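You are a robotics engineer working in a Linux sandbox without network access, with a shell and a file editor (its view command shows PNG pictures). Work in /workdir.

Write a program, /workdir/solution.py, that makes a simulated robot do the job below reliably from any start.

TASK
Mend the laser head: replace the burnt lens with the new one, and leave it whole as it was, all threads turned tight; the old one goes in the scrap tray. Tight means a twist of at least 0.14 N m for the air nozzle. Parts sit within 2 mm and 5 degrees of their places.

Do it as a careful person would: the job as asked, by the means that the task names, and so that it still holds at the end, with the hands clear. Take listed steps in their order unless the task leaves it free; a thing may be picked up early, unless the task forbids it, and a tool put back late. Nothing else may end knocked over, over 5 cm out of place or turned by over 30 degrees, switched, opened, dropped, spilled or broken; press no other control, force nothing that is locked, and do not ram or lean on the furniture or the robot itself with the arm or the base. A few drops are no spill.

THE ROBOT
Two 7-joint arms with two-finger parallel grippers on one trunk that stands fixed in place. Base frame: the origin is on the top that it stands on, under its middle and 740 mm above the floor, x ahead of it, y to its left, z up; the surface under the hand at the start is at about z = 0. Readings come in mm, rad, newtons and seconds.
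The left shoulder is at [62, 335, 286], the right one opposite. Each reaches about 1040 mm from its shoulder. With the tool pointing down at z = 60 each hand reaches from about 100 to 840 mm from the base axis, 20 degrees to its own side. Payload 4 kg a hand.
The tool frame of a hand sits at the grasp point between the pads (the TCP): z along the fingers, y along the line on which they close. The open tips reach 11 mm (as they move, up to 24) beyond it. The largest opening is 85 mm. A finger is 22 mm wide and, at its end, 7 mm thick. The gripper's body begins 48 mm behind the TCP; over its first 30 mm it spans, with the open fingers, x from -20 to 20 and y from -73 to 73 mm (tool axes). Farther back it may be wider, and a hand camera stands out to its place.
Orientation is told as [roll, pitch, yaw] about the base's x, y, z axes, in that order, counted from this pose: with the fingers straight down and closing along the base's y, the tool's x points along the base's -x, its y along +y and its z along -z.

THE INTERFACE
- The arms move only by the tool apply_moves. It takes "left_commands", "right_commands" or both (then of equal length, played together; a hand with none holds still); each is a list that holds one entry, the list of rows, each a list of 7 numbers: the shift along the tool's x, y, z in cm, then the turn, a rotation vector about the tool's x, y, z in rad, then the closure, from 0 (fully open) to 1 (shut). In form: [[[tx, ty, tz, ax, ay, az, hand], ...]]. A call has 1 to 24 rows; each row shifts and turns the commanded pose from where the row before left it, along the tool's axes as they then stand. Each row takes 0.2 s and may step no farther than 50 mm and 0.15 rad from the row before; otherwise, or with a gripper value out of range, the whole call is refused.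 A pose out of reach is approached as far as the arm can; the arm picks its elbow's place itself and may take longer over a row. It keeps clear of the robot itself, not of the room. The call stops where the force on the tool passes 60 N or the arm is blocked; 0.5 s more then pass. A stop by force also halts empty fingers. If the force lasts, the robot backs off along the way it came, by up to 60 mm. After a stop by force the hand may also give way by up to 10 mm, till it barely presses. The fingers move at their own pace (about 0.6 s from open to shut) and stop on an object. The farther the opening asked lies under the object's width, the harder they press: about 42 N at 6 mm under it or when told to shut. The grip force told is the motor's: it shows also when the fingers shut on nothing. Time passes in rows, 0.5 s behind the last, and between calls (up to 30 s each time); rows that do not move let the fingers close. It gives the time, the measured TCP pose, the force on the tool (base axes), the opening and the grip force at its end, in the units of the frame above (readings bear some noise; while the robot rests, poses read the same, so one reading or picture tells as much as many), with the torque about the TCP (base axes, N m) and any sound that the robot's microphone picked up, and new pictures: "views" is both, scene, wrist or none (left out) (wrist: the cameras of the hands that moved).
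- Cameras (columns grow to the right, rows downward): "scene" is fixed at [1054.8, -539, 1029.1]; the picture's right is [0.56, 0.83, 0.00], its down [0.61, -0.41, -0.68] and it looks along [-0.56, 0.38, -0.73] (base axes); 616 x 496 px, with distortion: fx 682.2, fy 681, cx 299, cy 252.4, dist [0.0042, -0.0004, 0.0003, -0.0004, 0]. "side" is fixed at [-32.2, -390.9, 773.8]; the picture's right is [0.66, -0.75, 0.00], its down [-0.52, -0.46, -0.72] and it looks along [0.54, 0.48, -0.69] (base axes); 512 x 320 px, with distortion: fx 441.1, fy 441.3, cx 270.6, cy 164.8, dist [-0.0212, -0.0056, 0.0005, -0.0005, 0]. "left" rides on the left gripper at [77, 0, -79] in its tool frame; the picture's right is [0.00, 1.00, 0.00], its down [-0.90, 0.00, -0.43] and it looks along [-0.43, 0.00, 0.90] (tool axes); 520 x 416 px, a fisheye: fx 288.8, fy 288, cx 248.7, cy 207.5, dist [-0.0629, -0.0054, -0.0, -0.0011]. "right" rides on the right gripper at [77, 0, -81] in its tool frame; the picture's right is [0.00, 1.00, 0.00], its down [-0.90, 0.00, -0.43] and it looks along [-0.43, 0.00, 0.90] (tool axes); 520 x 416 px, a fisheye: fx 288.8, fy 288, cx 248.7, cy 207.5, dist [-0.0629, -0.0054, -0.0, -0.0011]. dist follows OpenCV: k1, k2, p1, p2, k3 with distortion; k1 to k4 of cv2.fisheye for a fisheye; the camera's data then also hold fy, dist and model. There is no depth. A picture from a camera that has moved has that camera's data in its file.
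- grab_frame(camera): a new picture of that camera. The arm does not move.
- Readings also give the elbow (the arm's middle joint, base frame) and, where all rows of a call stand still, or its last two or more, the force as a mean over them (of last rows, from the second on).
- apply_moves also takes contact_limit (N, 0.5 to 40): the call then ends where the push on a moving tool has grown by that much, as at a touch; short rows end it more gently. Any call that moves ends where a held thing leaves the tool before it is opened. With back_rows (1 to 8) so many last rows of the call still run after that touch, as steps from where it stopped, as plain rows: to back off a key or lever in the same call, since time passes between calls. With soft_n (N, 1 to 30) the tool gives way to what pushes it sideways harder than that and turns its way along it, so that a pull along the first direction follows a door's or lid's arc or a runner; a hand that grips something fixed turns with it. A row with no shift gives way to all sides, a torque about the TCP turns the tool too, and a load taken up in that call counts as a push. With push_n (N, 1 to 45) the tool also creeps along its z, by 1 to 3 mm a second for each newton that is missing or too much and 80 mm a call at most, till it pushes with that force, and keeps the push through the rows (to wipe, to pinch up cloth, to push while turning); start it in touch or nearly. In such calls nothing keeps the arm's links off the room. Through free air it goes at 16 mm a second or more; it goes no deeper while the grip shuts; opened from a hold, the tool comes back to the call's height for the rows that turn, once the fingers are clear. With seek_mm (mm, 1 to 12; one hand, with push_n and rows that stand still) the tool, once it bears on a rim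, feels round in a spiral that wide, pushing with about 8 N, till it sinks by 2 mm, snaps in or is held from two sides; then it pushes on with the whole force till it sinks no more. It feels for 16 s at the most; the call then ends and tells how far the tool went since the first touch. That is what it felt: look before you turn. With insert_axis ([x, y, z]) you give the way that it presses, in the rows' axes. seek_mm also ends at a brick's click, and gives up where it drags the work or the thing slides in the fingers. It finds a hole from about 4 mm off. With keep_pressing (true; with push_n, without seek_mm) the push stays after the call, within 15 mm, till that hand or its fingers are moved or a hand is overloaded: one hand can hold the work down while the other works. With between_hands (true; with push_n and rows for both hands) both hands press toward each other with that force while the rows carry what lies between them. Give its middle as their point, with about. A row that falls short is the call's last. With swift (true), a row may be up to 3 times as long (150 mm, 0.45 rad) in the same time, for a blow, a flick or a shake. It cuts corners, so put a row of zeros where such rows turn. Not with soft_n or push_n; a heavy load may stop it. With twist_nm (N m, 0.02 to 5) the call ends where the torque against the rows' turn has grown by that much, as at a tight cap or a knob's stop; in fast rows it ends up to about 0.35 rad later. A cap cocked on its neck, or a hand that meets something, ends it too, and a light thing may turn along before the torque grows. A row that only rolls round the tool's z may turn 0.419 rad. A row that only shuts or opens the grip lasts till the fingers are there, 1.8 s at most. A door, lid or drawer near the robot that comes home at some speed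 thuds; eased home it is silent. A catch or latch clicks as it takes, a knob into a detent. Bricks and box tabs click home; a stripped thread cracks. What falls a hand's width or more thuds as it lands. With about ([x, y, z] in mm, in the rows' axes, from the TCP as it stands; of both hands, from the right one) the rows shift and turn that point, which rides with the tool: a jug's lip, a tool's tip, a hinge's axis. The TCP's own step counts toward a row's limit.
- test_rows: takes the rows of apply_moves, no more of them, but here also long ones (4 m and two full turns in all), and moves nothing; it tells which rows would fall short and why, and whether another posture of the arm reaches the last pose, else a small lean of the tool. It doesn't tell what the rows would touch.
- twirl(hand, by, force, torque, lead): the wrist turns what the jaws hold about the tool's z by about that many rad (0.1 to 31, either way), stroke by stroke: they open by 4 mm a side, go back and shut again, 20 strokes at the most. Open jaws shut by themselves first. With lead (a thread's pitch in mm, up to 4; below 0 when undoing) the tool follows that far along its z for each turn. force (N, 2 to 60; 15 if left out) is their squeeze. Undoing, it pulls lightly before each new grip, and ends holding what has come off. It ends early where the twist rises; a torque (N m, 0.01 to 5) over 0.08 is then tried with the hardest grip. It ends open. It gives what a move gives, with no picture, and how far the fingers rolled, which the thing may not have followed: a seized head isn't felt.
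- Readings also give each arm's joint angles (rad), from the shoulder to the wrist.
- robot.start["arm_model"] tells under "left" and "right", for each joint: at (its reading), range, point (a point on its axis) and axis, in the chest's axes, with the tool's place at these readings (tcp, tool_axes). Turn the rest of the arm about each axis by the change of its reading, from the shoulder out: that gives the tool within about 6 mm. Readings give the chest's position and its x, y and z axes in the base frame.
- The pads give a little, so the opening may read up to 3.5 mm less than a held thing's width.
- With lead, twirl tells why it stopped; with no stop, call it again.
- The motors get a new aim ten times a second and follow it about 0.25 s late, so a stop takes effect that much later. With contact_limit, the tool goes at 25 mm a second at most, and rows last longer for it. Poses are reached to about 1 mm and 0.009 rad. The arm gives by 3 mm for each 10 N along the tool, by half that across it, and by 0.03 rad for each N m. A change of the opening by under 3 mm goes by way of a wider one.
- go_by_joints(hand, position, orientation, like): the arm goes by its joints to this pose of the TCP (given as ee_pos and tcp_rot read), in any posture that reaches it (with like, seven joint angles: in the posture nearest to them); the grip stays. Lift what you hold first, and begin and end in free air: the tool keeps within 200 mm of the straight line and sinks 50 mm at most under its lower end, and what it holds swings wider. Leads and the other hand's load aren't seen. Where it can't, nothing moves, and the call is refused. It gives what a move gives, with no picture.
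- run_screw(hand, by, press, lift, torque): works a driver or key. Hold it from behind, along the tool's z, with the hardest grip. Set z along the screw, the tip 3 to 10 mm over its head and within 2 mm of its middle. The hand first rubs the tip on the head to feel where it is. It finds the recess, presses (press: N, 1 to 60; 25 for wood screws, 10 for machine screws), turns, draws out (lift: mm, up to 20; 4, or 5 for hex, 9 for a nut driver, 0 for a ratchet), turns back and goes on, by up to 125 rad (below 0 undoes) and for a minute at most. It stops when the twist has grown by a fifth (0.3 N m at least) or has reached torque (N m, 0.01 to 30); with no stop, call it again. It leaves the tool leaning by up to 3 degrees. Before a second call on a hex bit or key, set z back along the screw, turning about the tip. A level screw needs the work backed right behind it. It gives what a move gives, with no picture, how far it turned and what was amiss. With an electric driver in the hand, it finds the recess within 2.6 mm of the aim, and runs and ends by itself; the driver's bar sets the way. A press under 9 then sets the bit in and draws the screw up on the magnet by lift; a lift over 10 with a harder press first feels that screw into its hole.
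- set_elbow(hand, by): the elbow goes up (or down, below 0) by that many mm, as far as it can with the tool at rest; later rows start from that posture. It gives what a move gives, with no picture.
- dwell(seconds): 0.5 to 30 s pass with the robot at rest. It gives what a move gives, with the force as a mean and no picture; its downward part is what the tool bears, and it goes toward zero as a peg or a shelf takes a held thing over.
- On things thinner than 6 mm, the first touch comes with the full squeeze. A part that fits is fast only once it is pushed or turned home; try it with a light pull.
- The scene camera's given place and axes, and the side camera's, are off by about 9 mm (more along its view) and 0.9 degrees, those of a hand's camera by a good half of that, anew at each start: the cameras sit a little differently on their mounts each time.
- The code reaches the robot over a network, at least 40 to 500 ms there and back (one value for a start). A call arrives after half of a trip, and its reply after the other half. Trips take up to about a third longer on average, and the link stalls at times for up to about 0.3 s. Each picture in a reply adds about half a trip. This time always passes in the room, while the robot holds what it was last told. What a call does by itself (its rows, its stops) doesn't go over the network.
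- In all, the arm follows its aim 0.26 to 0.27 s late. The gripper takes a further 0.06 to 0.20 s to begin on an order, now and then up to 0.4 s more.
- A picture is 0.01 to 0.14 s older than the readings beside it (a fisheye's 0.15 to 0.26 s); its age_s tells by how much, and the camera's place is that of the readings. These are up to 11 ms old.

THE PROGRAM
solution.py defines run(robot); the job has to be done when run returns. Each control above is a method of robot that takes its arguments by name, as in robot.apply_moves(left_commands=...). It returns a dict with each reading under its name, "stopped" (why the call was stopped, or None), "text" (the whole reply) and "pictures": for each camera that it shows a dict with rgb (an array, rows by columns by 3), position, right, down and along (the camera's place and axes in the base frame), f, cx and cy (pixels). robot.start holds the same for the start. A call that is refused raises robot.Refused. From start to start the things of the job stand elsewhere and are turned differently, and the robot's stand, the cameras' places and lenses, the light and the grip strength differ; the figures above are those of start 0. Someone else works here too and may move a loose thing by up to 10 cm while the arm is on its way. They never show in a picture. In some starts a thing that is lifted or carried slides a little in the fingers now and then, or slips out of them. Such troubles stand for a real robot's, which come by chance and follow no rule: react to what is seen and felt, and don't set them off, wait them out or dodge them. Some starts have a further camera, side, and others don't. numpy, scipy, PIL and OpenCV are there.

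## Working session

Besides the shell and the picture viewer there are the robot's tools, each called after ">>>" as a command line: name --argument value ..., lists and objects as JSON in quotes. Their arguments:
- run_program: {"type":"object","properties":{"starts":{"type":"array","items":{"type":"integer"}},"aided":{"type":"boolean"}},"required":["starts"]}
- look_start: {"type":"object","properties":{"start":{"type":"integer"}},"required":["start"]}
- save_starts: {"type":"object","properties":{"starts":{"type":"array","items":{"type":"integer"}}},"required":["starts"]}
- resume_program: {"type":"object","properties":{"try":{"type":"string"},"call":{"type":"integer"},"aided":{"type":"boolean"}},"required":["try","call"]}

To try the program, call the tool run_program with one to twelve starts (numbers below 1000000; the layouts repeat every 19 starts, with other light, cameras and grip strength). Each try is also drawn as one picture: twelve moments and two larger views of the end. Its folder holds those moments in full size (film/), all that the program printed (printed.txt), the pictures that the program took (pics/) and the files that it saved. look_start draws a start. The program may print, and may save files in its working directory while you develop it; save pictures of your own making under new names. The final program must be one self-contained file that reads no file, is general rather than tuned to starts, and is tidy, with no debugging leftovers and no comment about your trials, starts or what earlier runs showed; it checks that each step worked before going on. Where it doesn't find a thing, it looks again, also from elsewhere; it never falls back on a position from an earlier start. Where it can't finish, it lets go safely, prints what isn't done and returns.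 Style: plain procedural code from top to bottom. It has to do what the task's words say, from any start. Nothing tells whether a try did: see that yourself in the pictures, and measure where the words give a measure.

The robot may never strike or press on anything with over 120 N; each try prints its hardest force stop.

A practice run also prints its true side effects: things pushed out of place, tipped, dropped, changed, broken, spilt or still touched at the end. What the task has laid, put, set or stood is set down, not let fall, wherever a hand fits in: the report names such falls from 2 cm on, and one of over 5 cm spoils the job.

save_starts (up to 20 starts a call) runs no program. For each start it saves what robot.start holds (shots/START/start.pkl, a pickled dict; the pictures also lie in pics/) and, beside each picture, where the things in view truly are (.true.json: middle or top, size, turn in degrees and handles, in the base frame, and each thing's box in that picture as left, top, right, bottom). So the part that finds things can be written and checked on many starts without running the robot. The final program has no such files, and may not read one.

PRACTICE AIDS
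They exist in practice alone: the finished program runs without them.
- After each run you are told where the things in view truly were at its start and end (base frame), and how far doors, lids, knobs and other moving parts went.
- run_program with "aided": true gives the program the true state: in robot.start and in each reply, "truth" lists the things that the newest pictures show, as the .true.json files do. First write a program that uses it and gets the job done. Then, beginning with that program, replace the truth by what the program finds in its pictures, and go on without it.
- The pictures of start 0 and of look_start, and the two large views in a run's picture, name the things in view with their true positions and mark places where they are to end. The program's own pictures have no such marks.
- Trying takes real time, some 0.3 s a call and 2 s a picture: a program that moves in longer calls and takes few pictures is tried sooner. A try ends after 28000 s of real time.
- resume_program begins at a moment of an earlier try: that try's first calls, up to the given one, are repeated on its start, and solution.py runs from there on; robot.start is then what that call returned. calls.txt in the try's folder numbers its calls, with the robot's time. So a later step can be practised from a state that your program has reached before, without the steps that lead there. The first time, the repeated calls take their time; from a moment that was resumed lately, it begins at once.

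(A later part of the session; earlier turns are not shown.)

```bash
cd /workdir && wc -l main.py && sed -n 1,420p main.py
```

```text
1057 main.py
"""Replace the burnt lens of the laser head.

The right arm does the work and is guided by its hand camera; the left arm stands aside.
Lengths are in mm, angles in rad, and places in the base frame unless a name says otherwise.
"""
from types import SimpleNamespace

import cv2
import numpy as np
from scipy import ndimage, optimize
from scipy.spatial.transform import Rotation

# The laser head, from the table up.
BODY_TOP = 75.0
NOZZLE_TOP = 139.0
THREAD_LENGTH = 3.0
THREAD_ANGLE = 6 * np.pi
STROKE = 3.4
TIGHT_TWIST = 0.22
TRAY_FLOOR = 4.0
TRAY_RIM = 22.0

# A part is placed by the middle of its top. `pinch` is how far under its top it is gripped and `pad` how far beyond
# the TCP. `edges` are circles (radius, depth under the top, upward slope of the surface's normal there), `bore` is the
# radius of a dark hole in the top, and `marks` are rings seen from above (colour, inner radius, outer radius, whether
# the colour is there).
RING = dict(height=17.0, width=30.0, opening=48.0, pinch=4.5, pad=19.0,
            bore=None,
            edges=[(14.5, 0.3, 9.0), (10.9, 0.3, 9.0), (15.0, 11.0, 0.0)])
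NOZZLE = SimpleNamespace(name='air nozzle', height=74.0, width=42.0, opening=70.0, pinch=34.0, pad=0.0,
                         seat=NOZZLE_TOP + THREAD_LENGTH, bore=1.25, edges=[(4.0, 0.0, 9.0), (21.0, 26.0, 0.65)],
                         marks=[('silver', 0, 11, True), ('silver', 27, 33, False)])
AIR_RING = SimpleNamespace(name='air ring', seat=111.0, **RING,
                           marks=[('brass', 11, 14, True), ('brass', 24, 28, False)])
SPACER = SimpleNamespace(name='spacer', seat=99.0, **RING,
                         marks=[('blue', 11, 14, True), ('blue', 24, 28, False)])
BURNT_LENS = SimpleNamespace(name='burnt lens', seat=87.0, **RING,
                             marks=[('dark', 0, 14, True), ('dark', 24, 28, False)])
NEW_LENS = SimpleNamespace(name='new lens', seat=87.0, **RING,
                           marks=[('silver', 11, 14, True), ('amber', 0, 6, True), ('amber', 12, 17, False)])

# The robot.
RIGHT_SHOULDER = np.array([62.0, -335.0, 286.0])
LEFT_SHOULDER = np.array([62.0, 335.0, 286.0])
ROBOT_COLUMNS = [[62.0, 335.0, 80.0, 900.0], [62.0, -335.0, 60.0, 900.0], [0.0, 0.0, 50.0, 900.0]]
TOOL_LENGTH = 310.0
WRIST_REACH = (275.0, 690.0)
DOWN = np.diag([-1.0, 1.0, -1.0])
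UP = np.array([0.0, 0.0, 1.0])
LEANS = (0.0, 0.2, -0.2, 0.35, -0.35, 0.5, -0.5)

# The map of the table.
MAP_MIDDLE = np.array([400.0, 0.0, 0.0])
MAP_REACH = 640.0
MAP_CELL = 4.0

job = SimpleNamespace()


class Stuck(Exception):
    """A step cannot be finished."""


class Slipped(Exception):
    """The held part has left the fingers."""


# ---------------------------------------------------------------- geometry

def wrap(angle):
    return (angle + np.pi) % (2 * np.pi) - np.pi


def turn(vector):
    return Rotation.from_rotvec(vector).as_matrix()


def at_height(point, z):
    return np.array([point[0], point[1], z], float)


def gap(a, b):
    """The distance between points, seen from above."""
    return np.linalg.norm(np.asarray(a)[..., :2] - np.asarray(b)[..., :2], axis=-1)


def tilt_of(axis):
    """The rotation vector that tips the vertical onto an axis."""
    side = np.cross(UP, axis)
    return side / np.sinc(np.arctan2(np.linalg.norm(side), axis[2]) / np.pi)


def tool_axes(yaw, lean=0.0):
    """The tool pointing down at a yaw, then leant about the line on which the fingers close."""
    return turn(yaw * UP) @ DOWN @ turn([0.0, lean, 0.0])


def tilt_and_yaw(axes):
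    tilt = tilt_of(-axes[:, 2])
    level = turn(-tilt) @ axes @ DOWN
    return tilt, np.arctan2(level[1, 0], level[0, 0])


def circle(count):
    angles = np.arange(count) * 2 * np.pi / count
    return np.stack([np.cos(angles), np.sin(angles), np.zeros(count)], 1)


def square(middle, reach, step):
    """A level grid of points; its first index runs along x."""
    span = np.arange(-reach, reach + step / 2, step)
    x, y = np.meshgrid(span, span, indexing='ij')
    return middle + np.stack([x, y, np.zeros_like(x)], -1)


# ---------------------------------------------------------------- pictures

def camera_pose(picture, mount):
    """The camera's place and axes, corrected by the shift and turn of its mount."""
    axes = np.stack([picture['right'], picture['down'], picture['along']], 1)
    return picture['position'] + axes @ mount[:3], axes @ turn(mount[3:])


def project(view, points):
    position, axes = view['pose']
    x, y, z = np.moveaxis((points - position) @ axes, -1, 0)
    radius = np.hypot(x, y) + 1e-9
    angle = np.arctan2(radius, z)
    if view.get('model') == 'fisheye':
        scale = angle * np.polyval([*view['dist'][::-1], 1.0], angle ** 2) / radius
    else:
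        scale = 1 / np.maximum(z, 1.0)
    pixels = np.stack([view['cx'] + view['f'] * scale * x, view['cy'] + view.get('fy', view['f']) * scale * y], -1)
    return np.where(angle[..., None] < 1.0, pixels, -1000.0)


def read_pixels(image, pixels):
    """The image's values at a 2-d array of pixels; zero outside it."""
    return cv2.remap(image.astype(np.float32, copy=False), pixels.astype(np.float32), None, cv2.INTER_LINEAR)


def sample(view, image, points):
    return read_pixels(image, project(view, points))


def table_tone(view, tone):
    """The tone of the wood: the warm one among the common light tones on the table's plane."""
    points = square(MAP_MIDDLE, 360, 10)
    tones = sample(view, tone, points)[sample(view, np.ones(tone.shape[:2]), points) > 0.99]
    if len(tones) < 200:
        tones = tone[::8, ::8].reshape(-1, 3)
    tones = tones[tones[:, 0] > np.percentile(tones[:, 0], 90) - 0.6]
    wood = np.array([0.0, np.percentile(tones[:, 1], 75), np.median(tones[:, 2])])
    for _ in range(4):
        distance = np.abs(tones[:, 1:] - wood[1:]).max(1)
        wood = np.median(tones[distance <= max(0.06, distance.min())], 0)
    return wood


def make_view(picture, mount=np.zeros(6), wood=None):
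    """A picture with its gradients and its colours, which are judged against the wood of the table."""
    view = dict(picture, pose=camera_pose(picture, mount))
    rgb = cv2.GaussianBlur(picture['rgb'].astype(np.float32), (0, 0), 0.7)
    view['dx'], view['dy'] = cv2.Sobel(rgb, -1, 1, 0) / 8, cv2.Sobel(rgb, -1, 0, 1) / 8
    tone = np.log(rgb + 12) @ np.array([[1 / 3, 1 / 3, 1 / 3], [1, 0, -1], [-0.5, 1, -0.5]], np.float32).T
    view['wood tone'] = table_tone(view, tone) if wood is None else wood
    light, warm, green = np.moveaxis(tone - view['wood tone'], -1, 0)
    woody = (np.abs(warm - 0.02) < 0.11) & (np.abs(green) < 0.05) & (light > -0.7)
    colours = dict(wood=cv2.medianBlur(woody.astype(np.uint8), 5),
                   dark=(light < -0.85) & (np.abs(warm) < 0.45),
                   red=(warm > 0.3) & (green < -0.25) & (light < -0.5),
                   orange=(warm > 0.5) & (green < -0.03) & (green > -0.3),
                   brass=(warm > 0.25) & (green > 0.06),
                   amber=(warm > 0.3) & (green > -0.03),
                   blue=warm < -0.65,
                   silver=((warm < -0.08) | (rgb.min(-1) > 240)) & (warm > -0.6) & (light > -0.85))
    view.update({name: mask.astype(np.float32) for name, mask in colours.items()})
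    return view


def ring_share(mask, inner, outer, step):
    """The share of a ring around each cell that the mask covers."""
    radius = gap(square(np.zeros(3), step * np.ceil(outer / step), step), np.zeros(3))
    kernel = ((radius >= inner) & (radius <= outer)).astype(np.float32)
    return np.clip(cv2.filter2D(mask, -1, kernel / kernel.sum()), 0, 1)


def best_cell(points, score):
    index = np.unravel_index(np.argmax(score), score.shape)
    return points[index], float(score[index])


def contrast_across(view, ring):
    """The colour gradient across rings of points, positive where the outside is lighter."""
    pixels = project(view, ring)
    along = np.roll(pixels, 1, 1) - np.roll(pixels, -1, 1)
    along /= np.linalg.norm(along, axis=-1, keepdims=True) + 1e-9
    return read_pixels(view['dx'], pixels) * along[..., 1:] - read_pixels(view['dy'], pixels) * along[..., :1]


def edge_strength(view, part, poses):
    """How well the part's circles lie on edges of the picture, for poses (x, y, z, tilt about x, tilt about y)."""
    axes = turn(np.pad(poses[:, 3:], ((0, 0), (0, 1))))
    tops, spokes = poses[:, None, :3], circle(36) @ axes.transpose(0, 2, 1)
    total = 0.0
    for radius, depth, slope in part.edges:
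        ring = tops - depth * axes[:, None, :, 2] + radius * spokes
        shown = np.sum((spokes[0] + slope * axes[0, :, 2]) * (view['pose'][0] - ring[0]), -1) > 0
        strength = np.log1p(np.linalg.norm(contrast_across(view, ring), axis=-1))
        total = total + strength @ shown / max(shown.sum(), 24)
    if part.bore:
        lighter = contrast_across(view, tops + part.bore * spokes[:, ::2]).mean(-1)
        total = total + 2 * np.log1p(np.maximum(lighter.mean(1) - lighter.std(1), 0))
    return total


def fit_part(views, part, start, spread):
    """The pose within `spread` of `start` at which the part's edges fit the views best, and the edges' strength."""
    random = np.random.default_rng(0)
    start, spread = np.asarray(start, float), np.asarray(spread, float)
    poses = start + spread * random.uniform(-1, 1, (4000, 5))
    best = start
    for _ in range(10):
        poses = np.clip(poses, start - spread, start + spread)
        poses[0] = best
        strength = np.mean([edge_strength(view, part, poses) for view in views], 0)
        elite = poses[np.argsort(-strength)[:20]]
        best = elite[0]
        poses = best + random.normal(size=(300, 20)) @ (elite - elite.mean(0)) * 0.27
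    return best, float(strength.max())


def colour_match(view, part, middle, reach):
    """A grid around the part's top and how well its colours match at each point."""
    points = square(middle, reach + 36, 1.5)
    pixels = project(view, points)
    score = (gap(points, middle) <= reach).astype(float)
    for colour, inner, outer, there in part.marks:
        share = ring_share(read_pixels(view[colour], pixels), inner, outer, 1.5)
        score *= share if there else 1 - share
    return points, score


# ---------------------------------------------------------------- the table and what stands on it

def map_points():
    return square(MAP_MIDDLE, MAP_REACH, MAP_CELL)


def map_value(chart, points):
    cells = np.round((points[..., :2] - MAP_MIDDLE[:2] + MAP_REACH) / MAP_CELL).astype(int).clip(0, len(chart) - 1)
    return chart[cells[..., 0], cells[..., 1]]


def add_to_map(view):
    """Note where bare wood is seen. What is left over in large patches counts as tall."""
    job.bare |= sample(view, view['wood'], map_points()) > 0.9
    patches, count = ndimage.label(ndimage.binary_opening(~job.bare, iterations=3, border_value=1))
    areas = np.bincount(patches.ravel(), minlength=count + 1) * MAP_CELL ** 2
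    tall = (patches > 0) & (areas[patches] > 36000)
    job.to_tall = (ndimage.distance_transform_edt(~tall) - ndimage.distance_transform_edt(tall)) * MAP_CELL


def obstacles(without):
    """Upright cylinders (x, y, radius, height) for the robot, the head, the tray's rim and the loose parts."""
    found = ROBOT_COLUMNS + [[*top[:2], job.parts[name].width / 2, top[2]] for name, top in job.lying.items() if name not in without]
    if job.head is not None and 'head' not in without:
        found += [[*job.head[:2], *size] for size in ((42, 62), (22, job.head[2]))]
    if job.tray is not None:
        for a, b in zip(job.tray, np.roll(job.tray, 1, 0)):
            found += [[*point[:2], 3, TRAY_RIM] for point in np.linspace(a, b, 12)]
    return np.array(found)


def hand_outline(opening):
    """Points on the fingers, the gripper's body, the camera and the wrist, in the tool's frame."""
    half = opening / 2
    sections = [(11, half + 7, 23), (11, half + 12, 5), (14, half + 26, -15), (20, 73, -48), (20, 36, -48)]
    points = [[a * x, b * y, z] for x, y, z in sections for a in (-1, 0, 1) for b in (-1, 1)]
    points += [[x, y, z] for x, z in ((55, -70), (80, -70), (105, -90)) for y in (-48, -16, 16, 48)]
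    return np.concatenate([points, *(circle(8) * 50 + [0, 0, z] for z in (-90, -170, -250))])


def load_outline():
    """Points around the foot of the held part, in the tool's frame."""
    if job.held is None:
        return np.zeros((0, 3))
    foot = np.concatenate([circle(8) * job.held.width / 2, [[0, 0, 0]]]) + [0, 0, job.held.height]
    return job.hold_top + foot @ turn([0, -job.hold_lean, 0]).T


def clearance(points, without=()):
    """The least room between a set of points and the table, the tall things and the obstacles."""
    height = points[:, 2]
    room = np.maximum(map_value(job.to_tall, points) + 0.35 * height, height - 280).min()
    cylinders = obstacles(without)
    beside = gap(points[:, None], cylinders) - cylinders[:, 2]
    room = np.maximum(beside, height[:, None] - cylinders[:, 3]).min(initial=room)
    return min(room, 5 * (height.min() - 3))


def free_spot(avoid=()):
    """A place on the bare table near the head, in easy reach and with room for the hand around it."""
    points = map_points()
    reach = gap(points, RIGHT_SHOULDER)
    lacks = [45 - ndimage.distance_transform_edt(job.bare) * MAP_CELL, 110 - job.to_tall,
             115 - gap(points, job.head), 340 - reach, reach - 640]
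    lacks += [column[2] + 150 - gap(points, column) for column in ROBOT_COLUMNS]
    lacks += [(100 if top[2] > 30 else 70) - gap(points, top) for top in (*job.lying.values(), *avoid)]
    if job.tray is not None:
        lacks.append(110 - gap(points, job.tray.mean(0)))
    cost = gap(points, job.head) + 10 * sum(np.maximum(lack, 0) for lack in lacks)
    return best_cell(points, -cost)[0]


# ---------------------------------------------------------------- moving the arm

def note(reply):
    job.now.update(reply)
    return reply


def tool_pose():
    return np.array(job.now['right_ee_pos'], float), Rotation.from_euler('xyz', job.now['right_tcp_rot']).as_matrix() @ DOWN


def upward_force():
    return job.now['right_wrist_force'][2]


def wrist_offset(position, axes):
    return position - TOOL_LENGTH * axes[:, 2] - RIGHT_SHOULDER


def wrist_roll(position, axes):
    """About where the last joint would stand at a pose, and the yaw that takes it there from the present pose."""
    here, axes_here = tool_pose()
    bearings = [np.arctan2(*wrist_offset(*pose)[1::-1]) for pose in ((here, axes_here), (position, axes))]
    swing = wrap(bearings[1] - bearings[0])
    joint = job.now['right_joint angles'][6]
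    roll = wrap(joint + tilt_and_yaw(axes)[1] - tilt_and_yaw(axes_here)[1] - swing)
    return roll, roll - joint + swing


def upright_axes(position, roll):
    """The upright tool at a position with its last joint near `roll`."""
    return tool_axes(roll - wrist_roll(position, tool_axes(0.0))[0])


def leg(start, end, yaw_change, step):
    """Poses on the straight way between two poses, a row apart."""
    (tilt, yaw), tilt_end = tilt_and_yaw(start[1]), tilt_and_yaw(end[1])[0]
    angle = abs(yaw_change) + np.linalg.norm(tilt_end - tilt)
    count = int(max(np.linalg.norm(end[0] - start[0]) / step, angle / 0.135)) + 1
    return [(start[0] + share * (end[0] - start[0]),
             turn(tilt + share * (tilt_end - tilt)) @ tool_axes(yaw + share * yaw_change))
            for share in np.arange(1, count + 1) / count]


def rows_through(poses):
    rows, (position, axes) = [], tool_pose()
    for next_position, next_axes in poses:
        shift = axes.T @ (next_position - position) / 10
        rotation = Rotation.from_matrix(axes.T @ next_axes).as_rotvec()
        rows.append([float(value) for value in (*shift, *rotation, job.closure)])
        position, axes = next_position, next_axes
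    return rows


def holding():
    return job.held is not None and abs(job.now['right_grip_width'] - job.held.width + 1) < 3


def held_top():
    position, axes = tool_pose()
    return position + axes @ job.hold_top


def check_held():
    """Raise Slipped if the held part is gone; it is then to be looked for under the hand."""
    if job.held is not None and not holding():
        dbg('SLIPPED', job.held.name, tool_pose()[0], job.now['right_grip_width'])  #D
        job.lying[job.held.name] = at_height(held_top(), job.held.height)
        job.held = None
        raise Slipped()


def play(rows, **options):
    """Play rows and tell why they were stopped, if they were."""
    reply = note(job.robot.apply_moves(right_commands=[rows], **options))
    check_held()
    return reply['stopped']


def follow(poses, **options):
    """Go through poses; tell whether the tool came to the last one without a stop."""
    for first in range(0, len(poses), 24):
        batch = poses[first:first + 24]
        if play(rows_through(batch), **options) or np.linalg.norm(tool_pose()[0] - batch[-1][0]) > 7:
            return False
    return True


def move(position, axes=None, step=40.0, **options):
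    """Go straight to a nearby pose."""
    start = tool_pose()
    axes = start[1] if axes is None else axes
    yaw_change = wrap(tilt_and_yaw(axes)[1] - tilt_and_yaw(start[1])[1])
    return follow(leg(start, (position, axes), yaw_change, step), **options)


def settle(position, axes, within=0.45):
    """Go to a pose and correct until the tool stands right over it."""
    for _ in range(5):
        if not move(position, axes, 10.0) or gap(tool_pose()[0], position) < within:
            break


def route(position, axes):
    """The lowest way up, across and down to a pose that keeps the hand and its load clear."""
```

```bash
cd /workdir && sed -n 420,820p main.py
```

```text
    """The lowest way up, across and down to a pose that keeps the hand and its load clear."""
    here, axes_here = tool_pose()
    outline = np.concatenate([hand_outline(job.now['right_grip_width']), load_outline()])
    yaw_change = wrist_roll(position, axes)[1]
    lowest = max(here[2], position[2])
    ways = []
    for level in [lowest] + [z for z in (90, 130, 170, 210, 260, 330) if z > lowest + 10]:
        start, end = (at_height(here, level), axes_here), (at_height(position, level), axes)
        points = np.concatenate([p + outline @ a.T for p, a in leg(start, end, yaw_change, 15.0)])
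        ways.append((min(clearance(points), 15.0), -level))
    level = -max(ways)[1]
    start, end = (at_height(here, level), axes_here), (at_height(position, level), axes)
    step = 40.0 if job.held is None else 30.0
    return (leg((here, axes_here), start, 0.0, step) + leg(start, end, yaw_change, step)
            + leg(end, (position, axes), 0.0, step))


def travel(position, axes):
    """Take the route to a pose; if the arm falls short, back up the way it came and try once more."""
    for _ in range(2):
        way = route(position, axes)
        if follow(way):
            return
        dbg('TRAVEL SHORT', position, tool_pose()[0], job.now['stopped'])  #D
        passed = int(np.argmin([np.linalg.norm(pose[0] - tool_pose()[0]) for pose in way]))
        move(way[max(passed - 3, 0)][0] + 20 * UP)
        note(job.robot.set_elbow(hand='right', by=150))
    raise Stuck('the arm did not get where it should')


def reachable(position, axes, rise):
    """Whether the arm can take the route to `rise` above a pose, and go down to it."""
    way = route(position + rise * UP, axes)
    way = way[::-1][::len(way) // 22 + 1][::-1] + [(position, axes)]
    return 'every row is in reach' in job.robot.test_rows(right_commands=[rows_through(way)])['text']


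def choose_pose(point, anchor, opening, leans=LEANS, liked_lean=0.0, tilt=(0, 0, 0), without=(), rise=40.0):
    """The tool pose that brings `anchor` (tool frame) to `point` with most room and least lean, in reach."""
    outline = hand_outline(opening)
    options = []
    for lean in leans:
        for yaw in np.arange(36) * np.pi / 18:
            axes = turn(tilt) @ tool_axes(yaw, lean)
            position = point - axes @ anchor
            spans = [np.linalg.norm(wrist_offset(at_height(position, z), axes)) for z in (position[2], max(position[2] + rise, 160))]
            roll, yaw_change = wrist_roll(position, axes)
            cost = (max(WRIST_REACH[0] - min(spans), 0) + max(max(spans) - WRIST_REACH[1], 0)
                    + 60 * max(abs(roll) - 2.2, 0) + 40 * abs(lean - liked_lean) + 0.5 * abs(yaw_change)
                    - min(clearance(position + outline @ axes.T, without), 20.0))
            options.append((cost, position, axes))
    options.sort(key=lambda option: option[0])
    for cost, position, axes in options[:40]:
        if reachable(position, axes, rise):
            dbg('  pose', position, 'yaw', tilt_and_yaw(axes)[1], 'tilt', tilt_and_yaw(axes)[0][:2], 'cost', cost, 'rank', [o[0] for o in options].index(cost))  #D
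            return position, axes
    raise Stuck('a place is out of reach')


def set_opening(width):
    job.closure = float(np.clip(1 - width / 85, 0, 1))
    play([[0.0] * 6 + [job.closure]])


def lower_to(position, step=2.0, limit=4.0):
    """Go gently down to a position; tell whether something stopped the tool twice at the same height."""
    height = np.inf
    for _ in range(8):
        if move(position, step=step, contact_limit=limit):
            return False
        before, height = height, tool_pose()[0][2]
        if before - height < 0.4:
            break
    return True


def rise(distance, step=10.0):
    move(tool_pose()[0] + distance * UP, step=step)


# ---------------------------------------------------------------- looking

def look():
    """A view from the hand camera, taken when the arm has come to rest."""
    note(job.robot.dwell(seconds=0.5))
    check_held()
    return make_view(job.robot.grab_frame(camera='right')['pictures']['right'], job.mount, job.wood_tone)


def look_at(point, distance=150.0):
    """Look straight down on a point, with the TCP `distance` above it."""
    travel(*choose_pose(point, np.array([70.0, 0.0, distance]), job.now['right_grip_width'], rise=0.0))
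    return look()


def lookouts(guess):
    """Points to look at for a thing: where it should be, then around there and around the head."""
    yield at_height(guess, 0.0), 170.0
    yield at_height(guess, 0.0), 300.0
    for middle, radius in ((guess, 120.0), (job.head, 220.0)):
        for point in at_height(middle, 0.0) + radius * circle(5):
            if map_value(job.to_tall, point) > 0 and 250 < gap(point, RIGHT_SHOULDER) < 720:
                yield point, 280.0


def head_likeness(views, middle, reach):
    """A grid of places and how much each looks like something black and red that stands alone on the wood."""
    points = square(middle, reach + 92, 4.0)
    wood = np.max([sample(view, view['wood'], points) for view in views], 0)
    score = ring_share(wood, 72, 90, 4.0) ** 2 * (1.2 - ring_share(wood, 0, 30, 4.0))
    for colour, height, most, least in (('dark', 25, 0.5, 0.0), ('red', 50, 0.2, 0.1)):
        shares = [ring_share(sample(view, view[colour], points + height * UP), 0, 30, 4.0) for view in views]
        score = score * (least + np.sqrt(np.minimum(shares, most)).mean(0))
    return points, score * (gap(points, middle) <= reach)


def calibrate(views, tip, mount=None):
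    """Fit the nozzle's tip and the camera's mount to views from several sides; also give the pixel error left."""
    reach, mount = (24.0, np.zeros(6)) if mount is None else (4.0, mount)
    views = [dict(view, pose=camera_pose(view, mount)) for view in views]
    seen = [project(view, fit_part([view], NOZZLE, [*tip, 0, 0], [reach, reach, 0, 0, 0])[0][:3]) for view in views]

    def errors(values):
        point = at_height(values, tip[2])
        pixels = [project(dict(view, pose=camera_pose(view, values[2:])), point) for view in views]
        return np.concatenate([np.ravel(np.subtract(pixels, seen)) / 0.2, values[2:5] / 5, values[5:] / 0.009])

    fit = optimize.least_squares(errors, [*tip[:2], *mount], loss='soft_l1', x_scale=[1] * 5 + [0.003] * 3)
    dbg('  residuals', fit.fun[:-6] * 0.2)  #D
    return at_height(fit.x, tip[2]), fit.x[2:], 0.2 * np.sqrt(np.mean(fit.fun ** 2))


def see_tray(view):
    """The corners of the tray's rim, if the view shows all of it."""
    points = square(at_height(view['pose'][0], TRAY_RIM), 480, 2.0)
    orange = ndimage.binary_closing(sample(view, view['orange'], points) > 0.5, iterations=2)
    patches, count = ndimage.label(ndimage.binary_fill_holes(orange & (map_value(job.to_tall, points) > 0)))
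    areas = np.bincount(patches.ravel(), minlength=2)[1:] * 4.0
    if areas.max() < 6000:
        return None
    box = cv2.minAreaRect(points[patches == 1 + areas.argmax()][:, :2].astype(np.float32))
    dbg('  tray', np.array(box[0]), np.array(box[1]), box[2], areas.max())  #D
    if not (75 < min(box[1]) < 105 and 100 < max(box[1]) < 130):
        return None
    return np.pad(cv2.boxPoints(box).astype(float), ((0, 0), (0, 1)))


def see_part(view, part, guess, reach):
    """Roughly where the top of a part is that stands on the table within `reach` of a guess, or None."""
    points, score = colour_match(view, part, at_height(guess, part.height), reach)
    score *= (map_value(job.to_tall, points) > 0) & (gap(points, job.head) > 40)
    for _ in range(3):
        top, match = best_cell(points, score)
        if match < 0.15:
            break
        slack = 12.0 if part is NOZZLE else 4.0
        pose, strength = fit_part([view], part, [*top, 0, 0], [slack, slack, 0, 0, 0])
        dbg('  see', part.name, top, 'match', match, pose[:3], 'edge', strength)  #D
        if strength > 4:
            return pose[:3]
        score[gap(points, top) < 25] = 0
    return None


def find_part(part):
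    """Look for a part on the table, from elsewhere too; give its rough place and the view that showed it."""
    guess = job.lying.get(part.name, job.head)
    for point, distance in lookouts(guess):
        view = look_at(point, distance)
        top = see_part(view, part, view['pose'][0], 1.2 * view['pose'][0][2])
        if top is not None and gap(top, point) > 40:
            view = look_at(at_height(top, 0.0), 170.0)
            top = see_part(view, part, top, 130.0)
        if top is not None:
            job.lying[part.name] = top
            tray = see_tray(view)
            job.tray = job.tray if tray is None else tray
            return top, view
    raise Stuck(f'the {part.name} was not found')


def find_tray():
    """Look at the tray from straight above, after searching for it if it is not where it was."""
    for point, distance in lookouts(job.head if job.tray is None else job.tray.mean(0)):
        tray = see_tray(look_at(point, distance))
        if tray is not None and gap(tray.mean(0), point) > 40:
            job.tray = tray
            tray = see_tray(look_at(tray.mean(0), 170.0))
        if tray is not None:
            job.tray = tray
            return
    raise Stuck('the scrap tray was not found')


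def is_at(view, part, top, within):
    """Whether a view shows the part upright with its top at this place."""
    pose, strength = fit_part([view], part, [*top, 0, 0], [6, 6, 0, 0, 0])
    colour, inner, outer, _ = part.marks[0]
    share = sample(view, view[colour], pose[None, :3] + (inner + outer) / 2 * circle(24)[None]).mean()
    dbg('  is_at', part.name, tool_pose()[1].T @ (pose[:3] - top), 'edge', strength, 'colour', share)  #D
    return strength > 5 and share > 0.3 and gap(pose, top) < within


# ---------------------------------------------------------------- handling parts

def grasp_pose(part, top, tilt=(0, 0, 0), leans=LEANS, without=()):
    pinch = top - part.pinch * turn(tilt)[:, 2]
    return choose_pose(pinch, np.array([0.0, 0.0, part.pad]), part.opening, leans, 0.0, tilt, (part.name, *without))


def grip(part, top, tilt=(0, 0, 0)):
    """Shut the fingers on a part and note how it lies in them; tell whether it is held."""
    set_opening(part.width - 9)
    position, axes = tool_pose()
    axis = axes.T @ turn(tilt)[:, 2]
    job.held, job.hold_lean = part, np.arctan2(axis[0], -axis[2])
    job.hold_top = axes.T @ (top - position) * [1, 0, 1]
    dbg('  grip', part.name, job.now['right_grip_width'], job.now['right_gripper_force'], 'hold', job.hold_top, job.hold_lean, job.now['right_wrist_force'])  #D
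    if not holding():
        job.held = None
        set_opening(part.opening)
    return job.held is not None


def let_go(room=None):
    """Take any push off the held part and open the fingers."""
    if upward_force() > 3:
        rise(min((upward_force() - 1.5) / 3, 4.0))
    part, job.held = job.held, None
    set_opening(part.opening if room is None else part.width + room)


def sits_as_gripped():
    """Look at the part in the fingers and refine how it lies there; tell whether it has kept its place."""
    view = look()
    position, axes = tool_pose()
    tilt = tilt_of(axes @ turn([0, -job.hold_lean, 0]) @ -UP)[:2]
    pose, strength = fit_part([view], job.held, [*held_top(), *tilt], [8, 8, 0, 0.4, 0.4])
    shift = axes.T @ (pose[:3] - held_top())
    lean = (axes.T @ [*(pose[3:] - tilt), 0])[1]
    dbg('  hold', job.held.name, job.hold_top, job.hold_lean, 'shift', shift, 'lean', lean, 'edge', strength)  #D
    if abs(shift[0]) > 2.2 or abs(shift[1]) > 3 or abs(lean) > (0.05 if job.held is NOZZLE else 0.13):
        dbg('SLID', job.held.name, shift, lean, strength)  #D
        return False
    job.hold_top = job.hold_top + shift * [0.0 if job.held is NOZZLE else 0.5, 1, 0]
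    return True


def pick_up(part, top, far_view):
    """Look closely at a part seen near `top` and lift it; tell whether it stood upright on the bare table."""
    position, axes = grasp_pose(part, top)
    set_opening(part.opening)
    travel(position + (part.pinch + part.pad + (28 if part is NOZZLE else 8)) * UP, axes)
    view = look()
    pose, strength = fit_part([far_view, view], part, [*(top + 2 * UP), 0, 0], [4, 4, 5, 0.45, 0.45])
    match = colour_match(view, part, pose[:3], 8.0)[1].max()
    dbg('  two views', pose, strength, 'match', match)  #D
    if match < 0.1:
        return False
    upright = np.linalg.norm(pose[3:]) < 0.14
    on_table = upright and abs(pose[2] - part.height + 0.5) < 2.2
    if upright:
        height = part.height if on_table else pose[2]
        pose = fit_part([view], part, [*pose[:2], height, 0, 0], [3, 3, 0, 0, 0])[0]
    top, tilt = pose[:3], np.array([*pose[3:], 0.0])
    if upright:
        position = top - part.pinch * UP - part.pad * axes[:, 2]
    else:
        position, axes = grasp_pose(part, top, tilt)
        travel(position + 35 * UP, axes)
    dbg('  top', top, 'on table', on_table)  #D
    settle(at_height(position, tool_pose()[0][2]), axes, 1.0)
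    if not lower_to(position, 5.0, 6.0):
        settle(position, axes, 0.7)
        if grip(part, top, tilt):
            job.lying.pop(part.name, None)
            rise(25.0)
            return on_table
    rise(50.0)
    return False


def pick_from_table(part):
    """Find a loose part and lift it; tell whether it stood upright on the bare table."""
    for _ in range(6):
        on_table = pick_up(part, *find_part(part))
        if job.held is not None:
            return on_table
    raise Stuck(f'the {part.name} could not be picked up')


def carry_to(top, above, leans=None, opening=None, without=()):
    """Bring the held part's top to `above` over a place; give the tool's pose for the place itself."""
    leans = (job.hold_lean,) if leans is None else leans
    position, axes = choose_pose(top, job.hold_top, opening or job.held.opening, leans, job.hold_lean,
                                 without=without, rise=above)
    travel(position + above * UP, axes)
    return position, axes


def put_on_table():
    """Stand the held part on a free spot."""
    part, taken = job.held, []
    for _ in range(4):
        top = at_height(free_spot(taken), part.height)
        position, axes = carry_to(top, 22.0)
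        sits_as_gripped()  #D
        lower_to(position - 9 * UP, 3.0)
        dbg('  set down', held_top() - top, upward_force())  #D
        if held_top()[2] < top[2] + 12:
            job.lying[part.name] = at_height(held_top(), part.height)
            let_go()
            rise(part.pinch + 35)
            return
        taken.append(top)
        rise(30.0)
    raise Stuck(f'no free spot was found for the {part.name}')


def take_off_stack(part):
    """Lift the top ring off the stack."""
    top = at_height(job.head, part.seat)
    for _ in range(4):
        position, axes = grasp_pose(part, top, leans=(0.0,), without=('head',))
        set_opening(part.opening)
        travel(position + 35 * UP, axes)
        if not is_at(look(), part, top, 3.0):
            continue
        settle(position + 14 * UP, axes, 1.0)
        if not lower_to(position, 4.0, 6.0):
            settle(position, axes)
            if grip(part, top):
                job.head[2] = part.seat - 12
                rise(8.0, 2.0)
                rise(17.0)
                return
        rise(35.0)
    raise Stuck(f'the {part.name} could not be taken off')


def put_in_tray():
    """Lay the held burnt lens in the tray."""
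    find_tray()
    top = at_height(job.tray.mean(0), TRAY_FLOOR + job.held.height)
    position, axes = carry_to(top, 35.0, [job.hold_lean + lean for lean in LEANS], job.held.width + 10)
    lower_to(position - 8 * UP, 3.0)
    dbg('  in tray', held_top() - top, upward_force())  #D
    let_go(10.0)
    rise(50.0)


def put_on_head():
    """Lower the held part into its seat and let go; tell whether it went in."""
    part = job.held
    top = at_height(job.head, part.seat)
    depth = job.head[2] - (part.seat - part.height)
    axes = carry_to(top, depth + 18, without=('head',))[1]
    for attempt in range(3):
        if not sits_as_gripped():
            break
        position = top - axes @ job.hold_top
        settle(position + (depth + 3) * UP, axes)
        dbg('  above', held_top() - top)  #D
        for _ in range(2):
            lower_to(position - 3 * UP)
            dbg('  down', held_top() - top, job.now['right_wrist_force'])  #D
            if held_top()[2] < top[2] + 1.3:
                break
        else:
            play([[0.0] * 6 + [job.closure]] * 2, push_n=8, seek_mm=3, insert_axis=[float(v) for v in axes.T @ -UP])
            dbg('SEEK', part.name, held_top() - top, job.now['right_wrist_force'], job.now['text'][-200:])  #D
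        if held_top()[2] < top[2] + 1.3:
            let_go()
            return True
        move(at_height(tool_pose()[0], position[2] + depth + 12), step=4.0)
    return False


def fit_part_back(part):
    """Take a part from the table and seat it on the head. A grip that is in doubt is taken anew on the table."""
    for _ in range(8):
        try:
            if job.held is None and pick_from_table(part) and put_on_head():
                return
            put_on_table()
        except Slipped:
            continue
    raise Stuck(f'the {part.name} could not be put on the head')


# ---------------------------------------------------------------- the thread

def roll(angle, step, **options):
    """Turn the tool about its own axis, clockwise from above; give the angle turned and whether it was stopped."""
    yaw = tilt_and_yaw(tool_pose()[1])[1]
    count = int(abs(angle) / step) + 1
    turned, stopped = 0.0, None
    for first in range(0, count, 24):
        rows = min(count - first, 24)
        stopped = play([[0.0] * 5 + [angle / count, job.closure]] * rows, **options)
        before, yaw = yaw, tilt_and_yaw(tool_pose()[1])[1]
```

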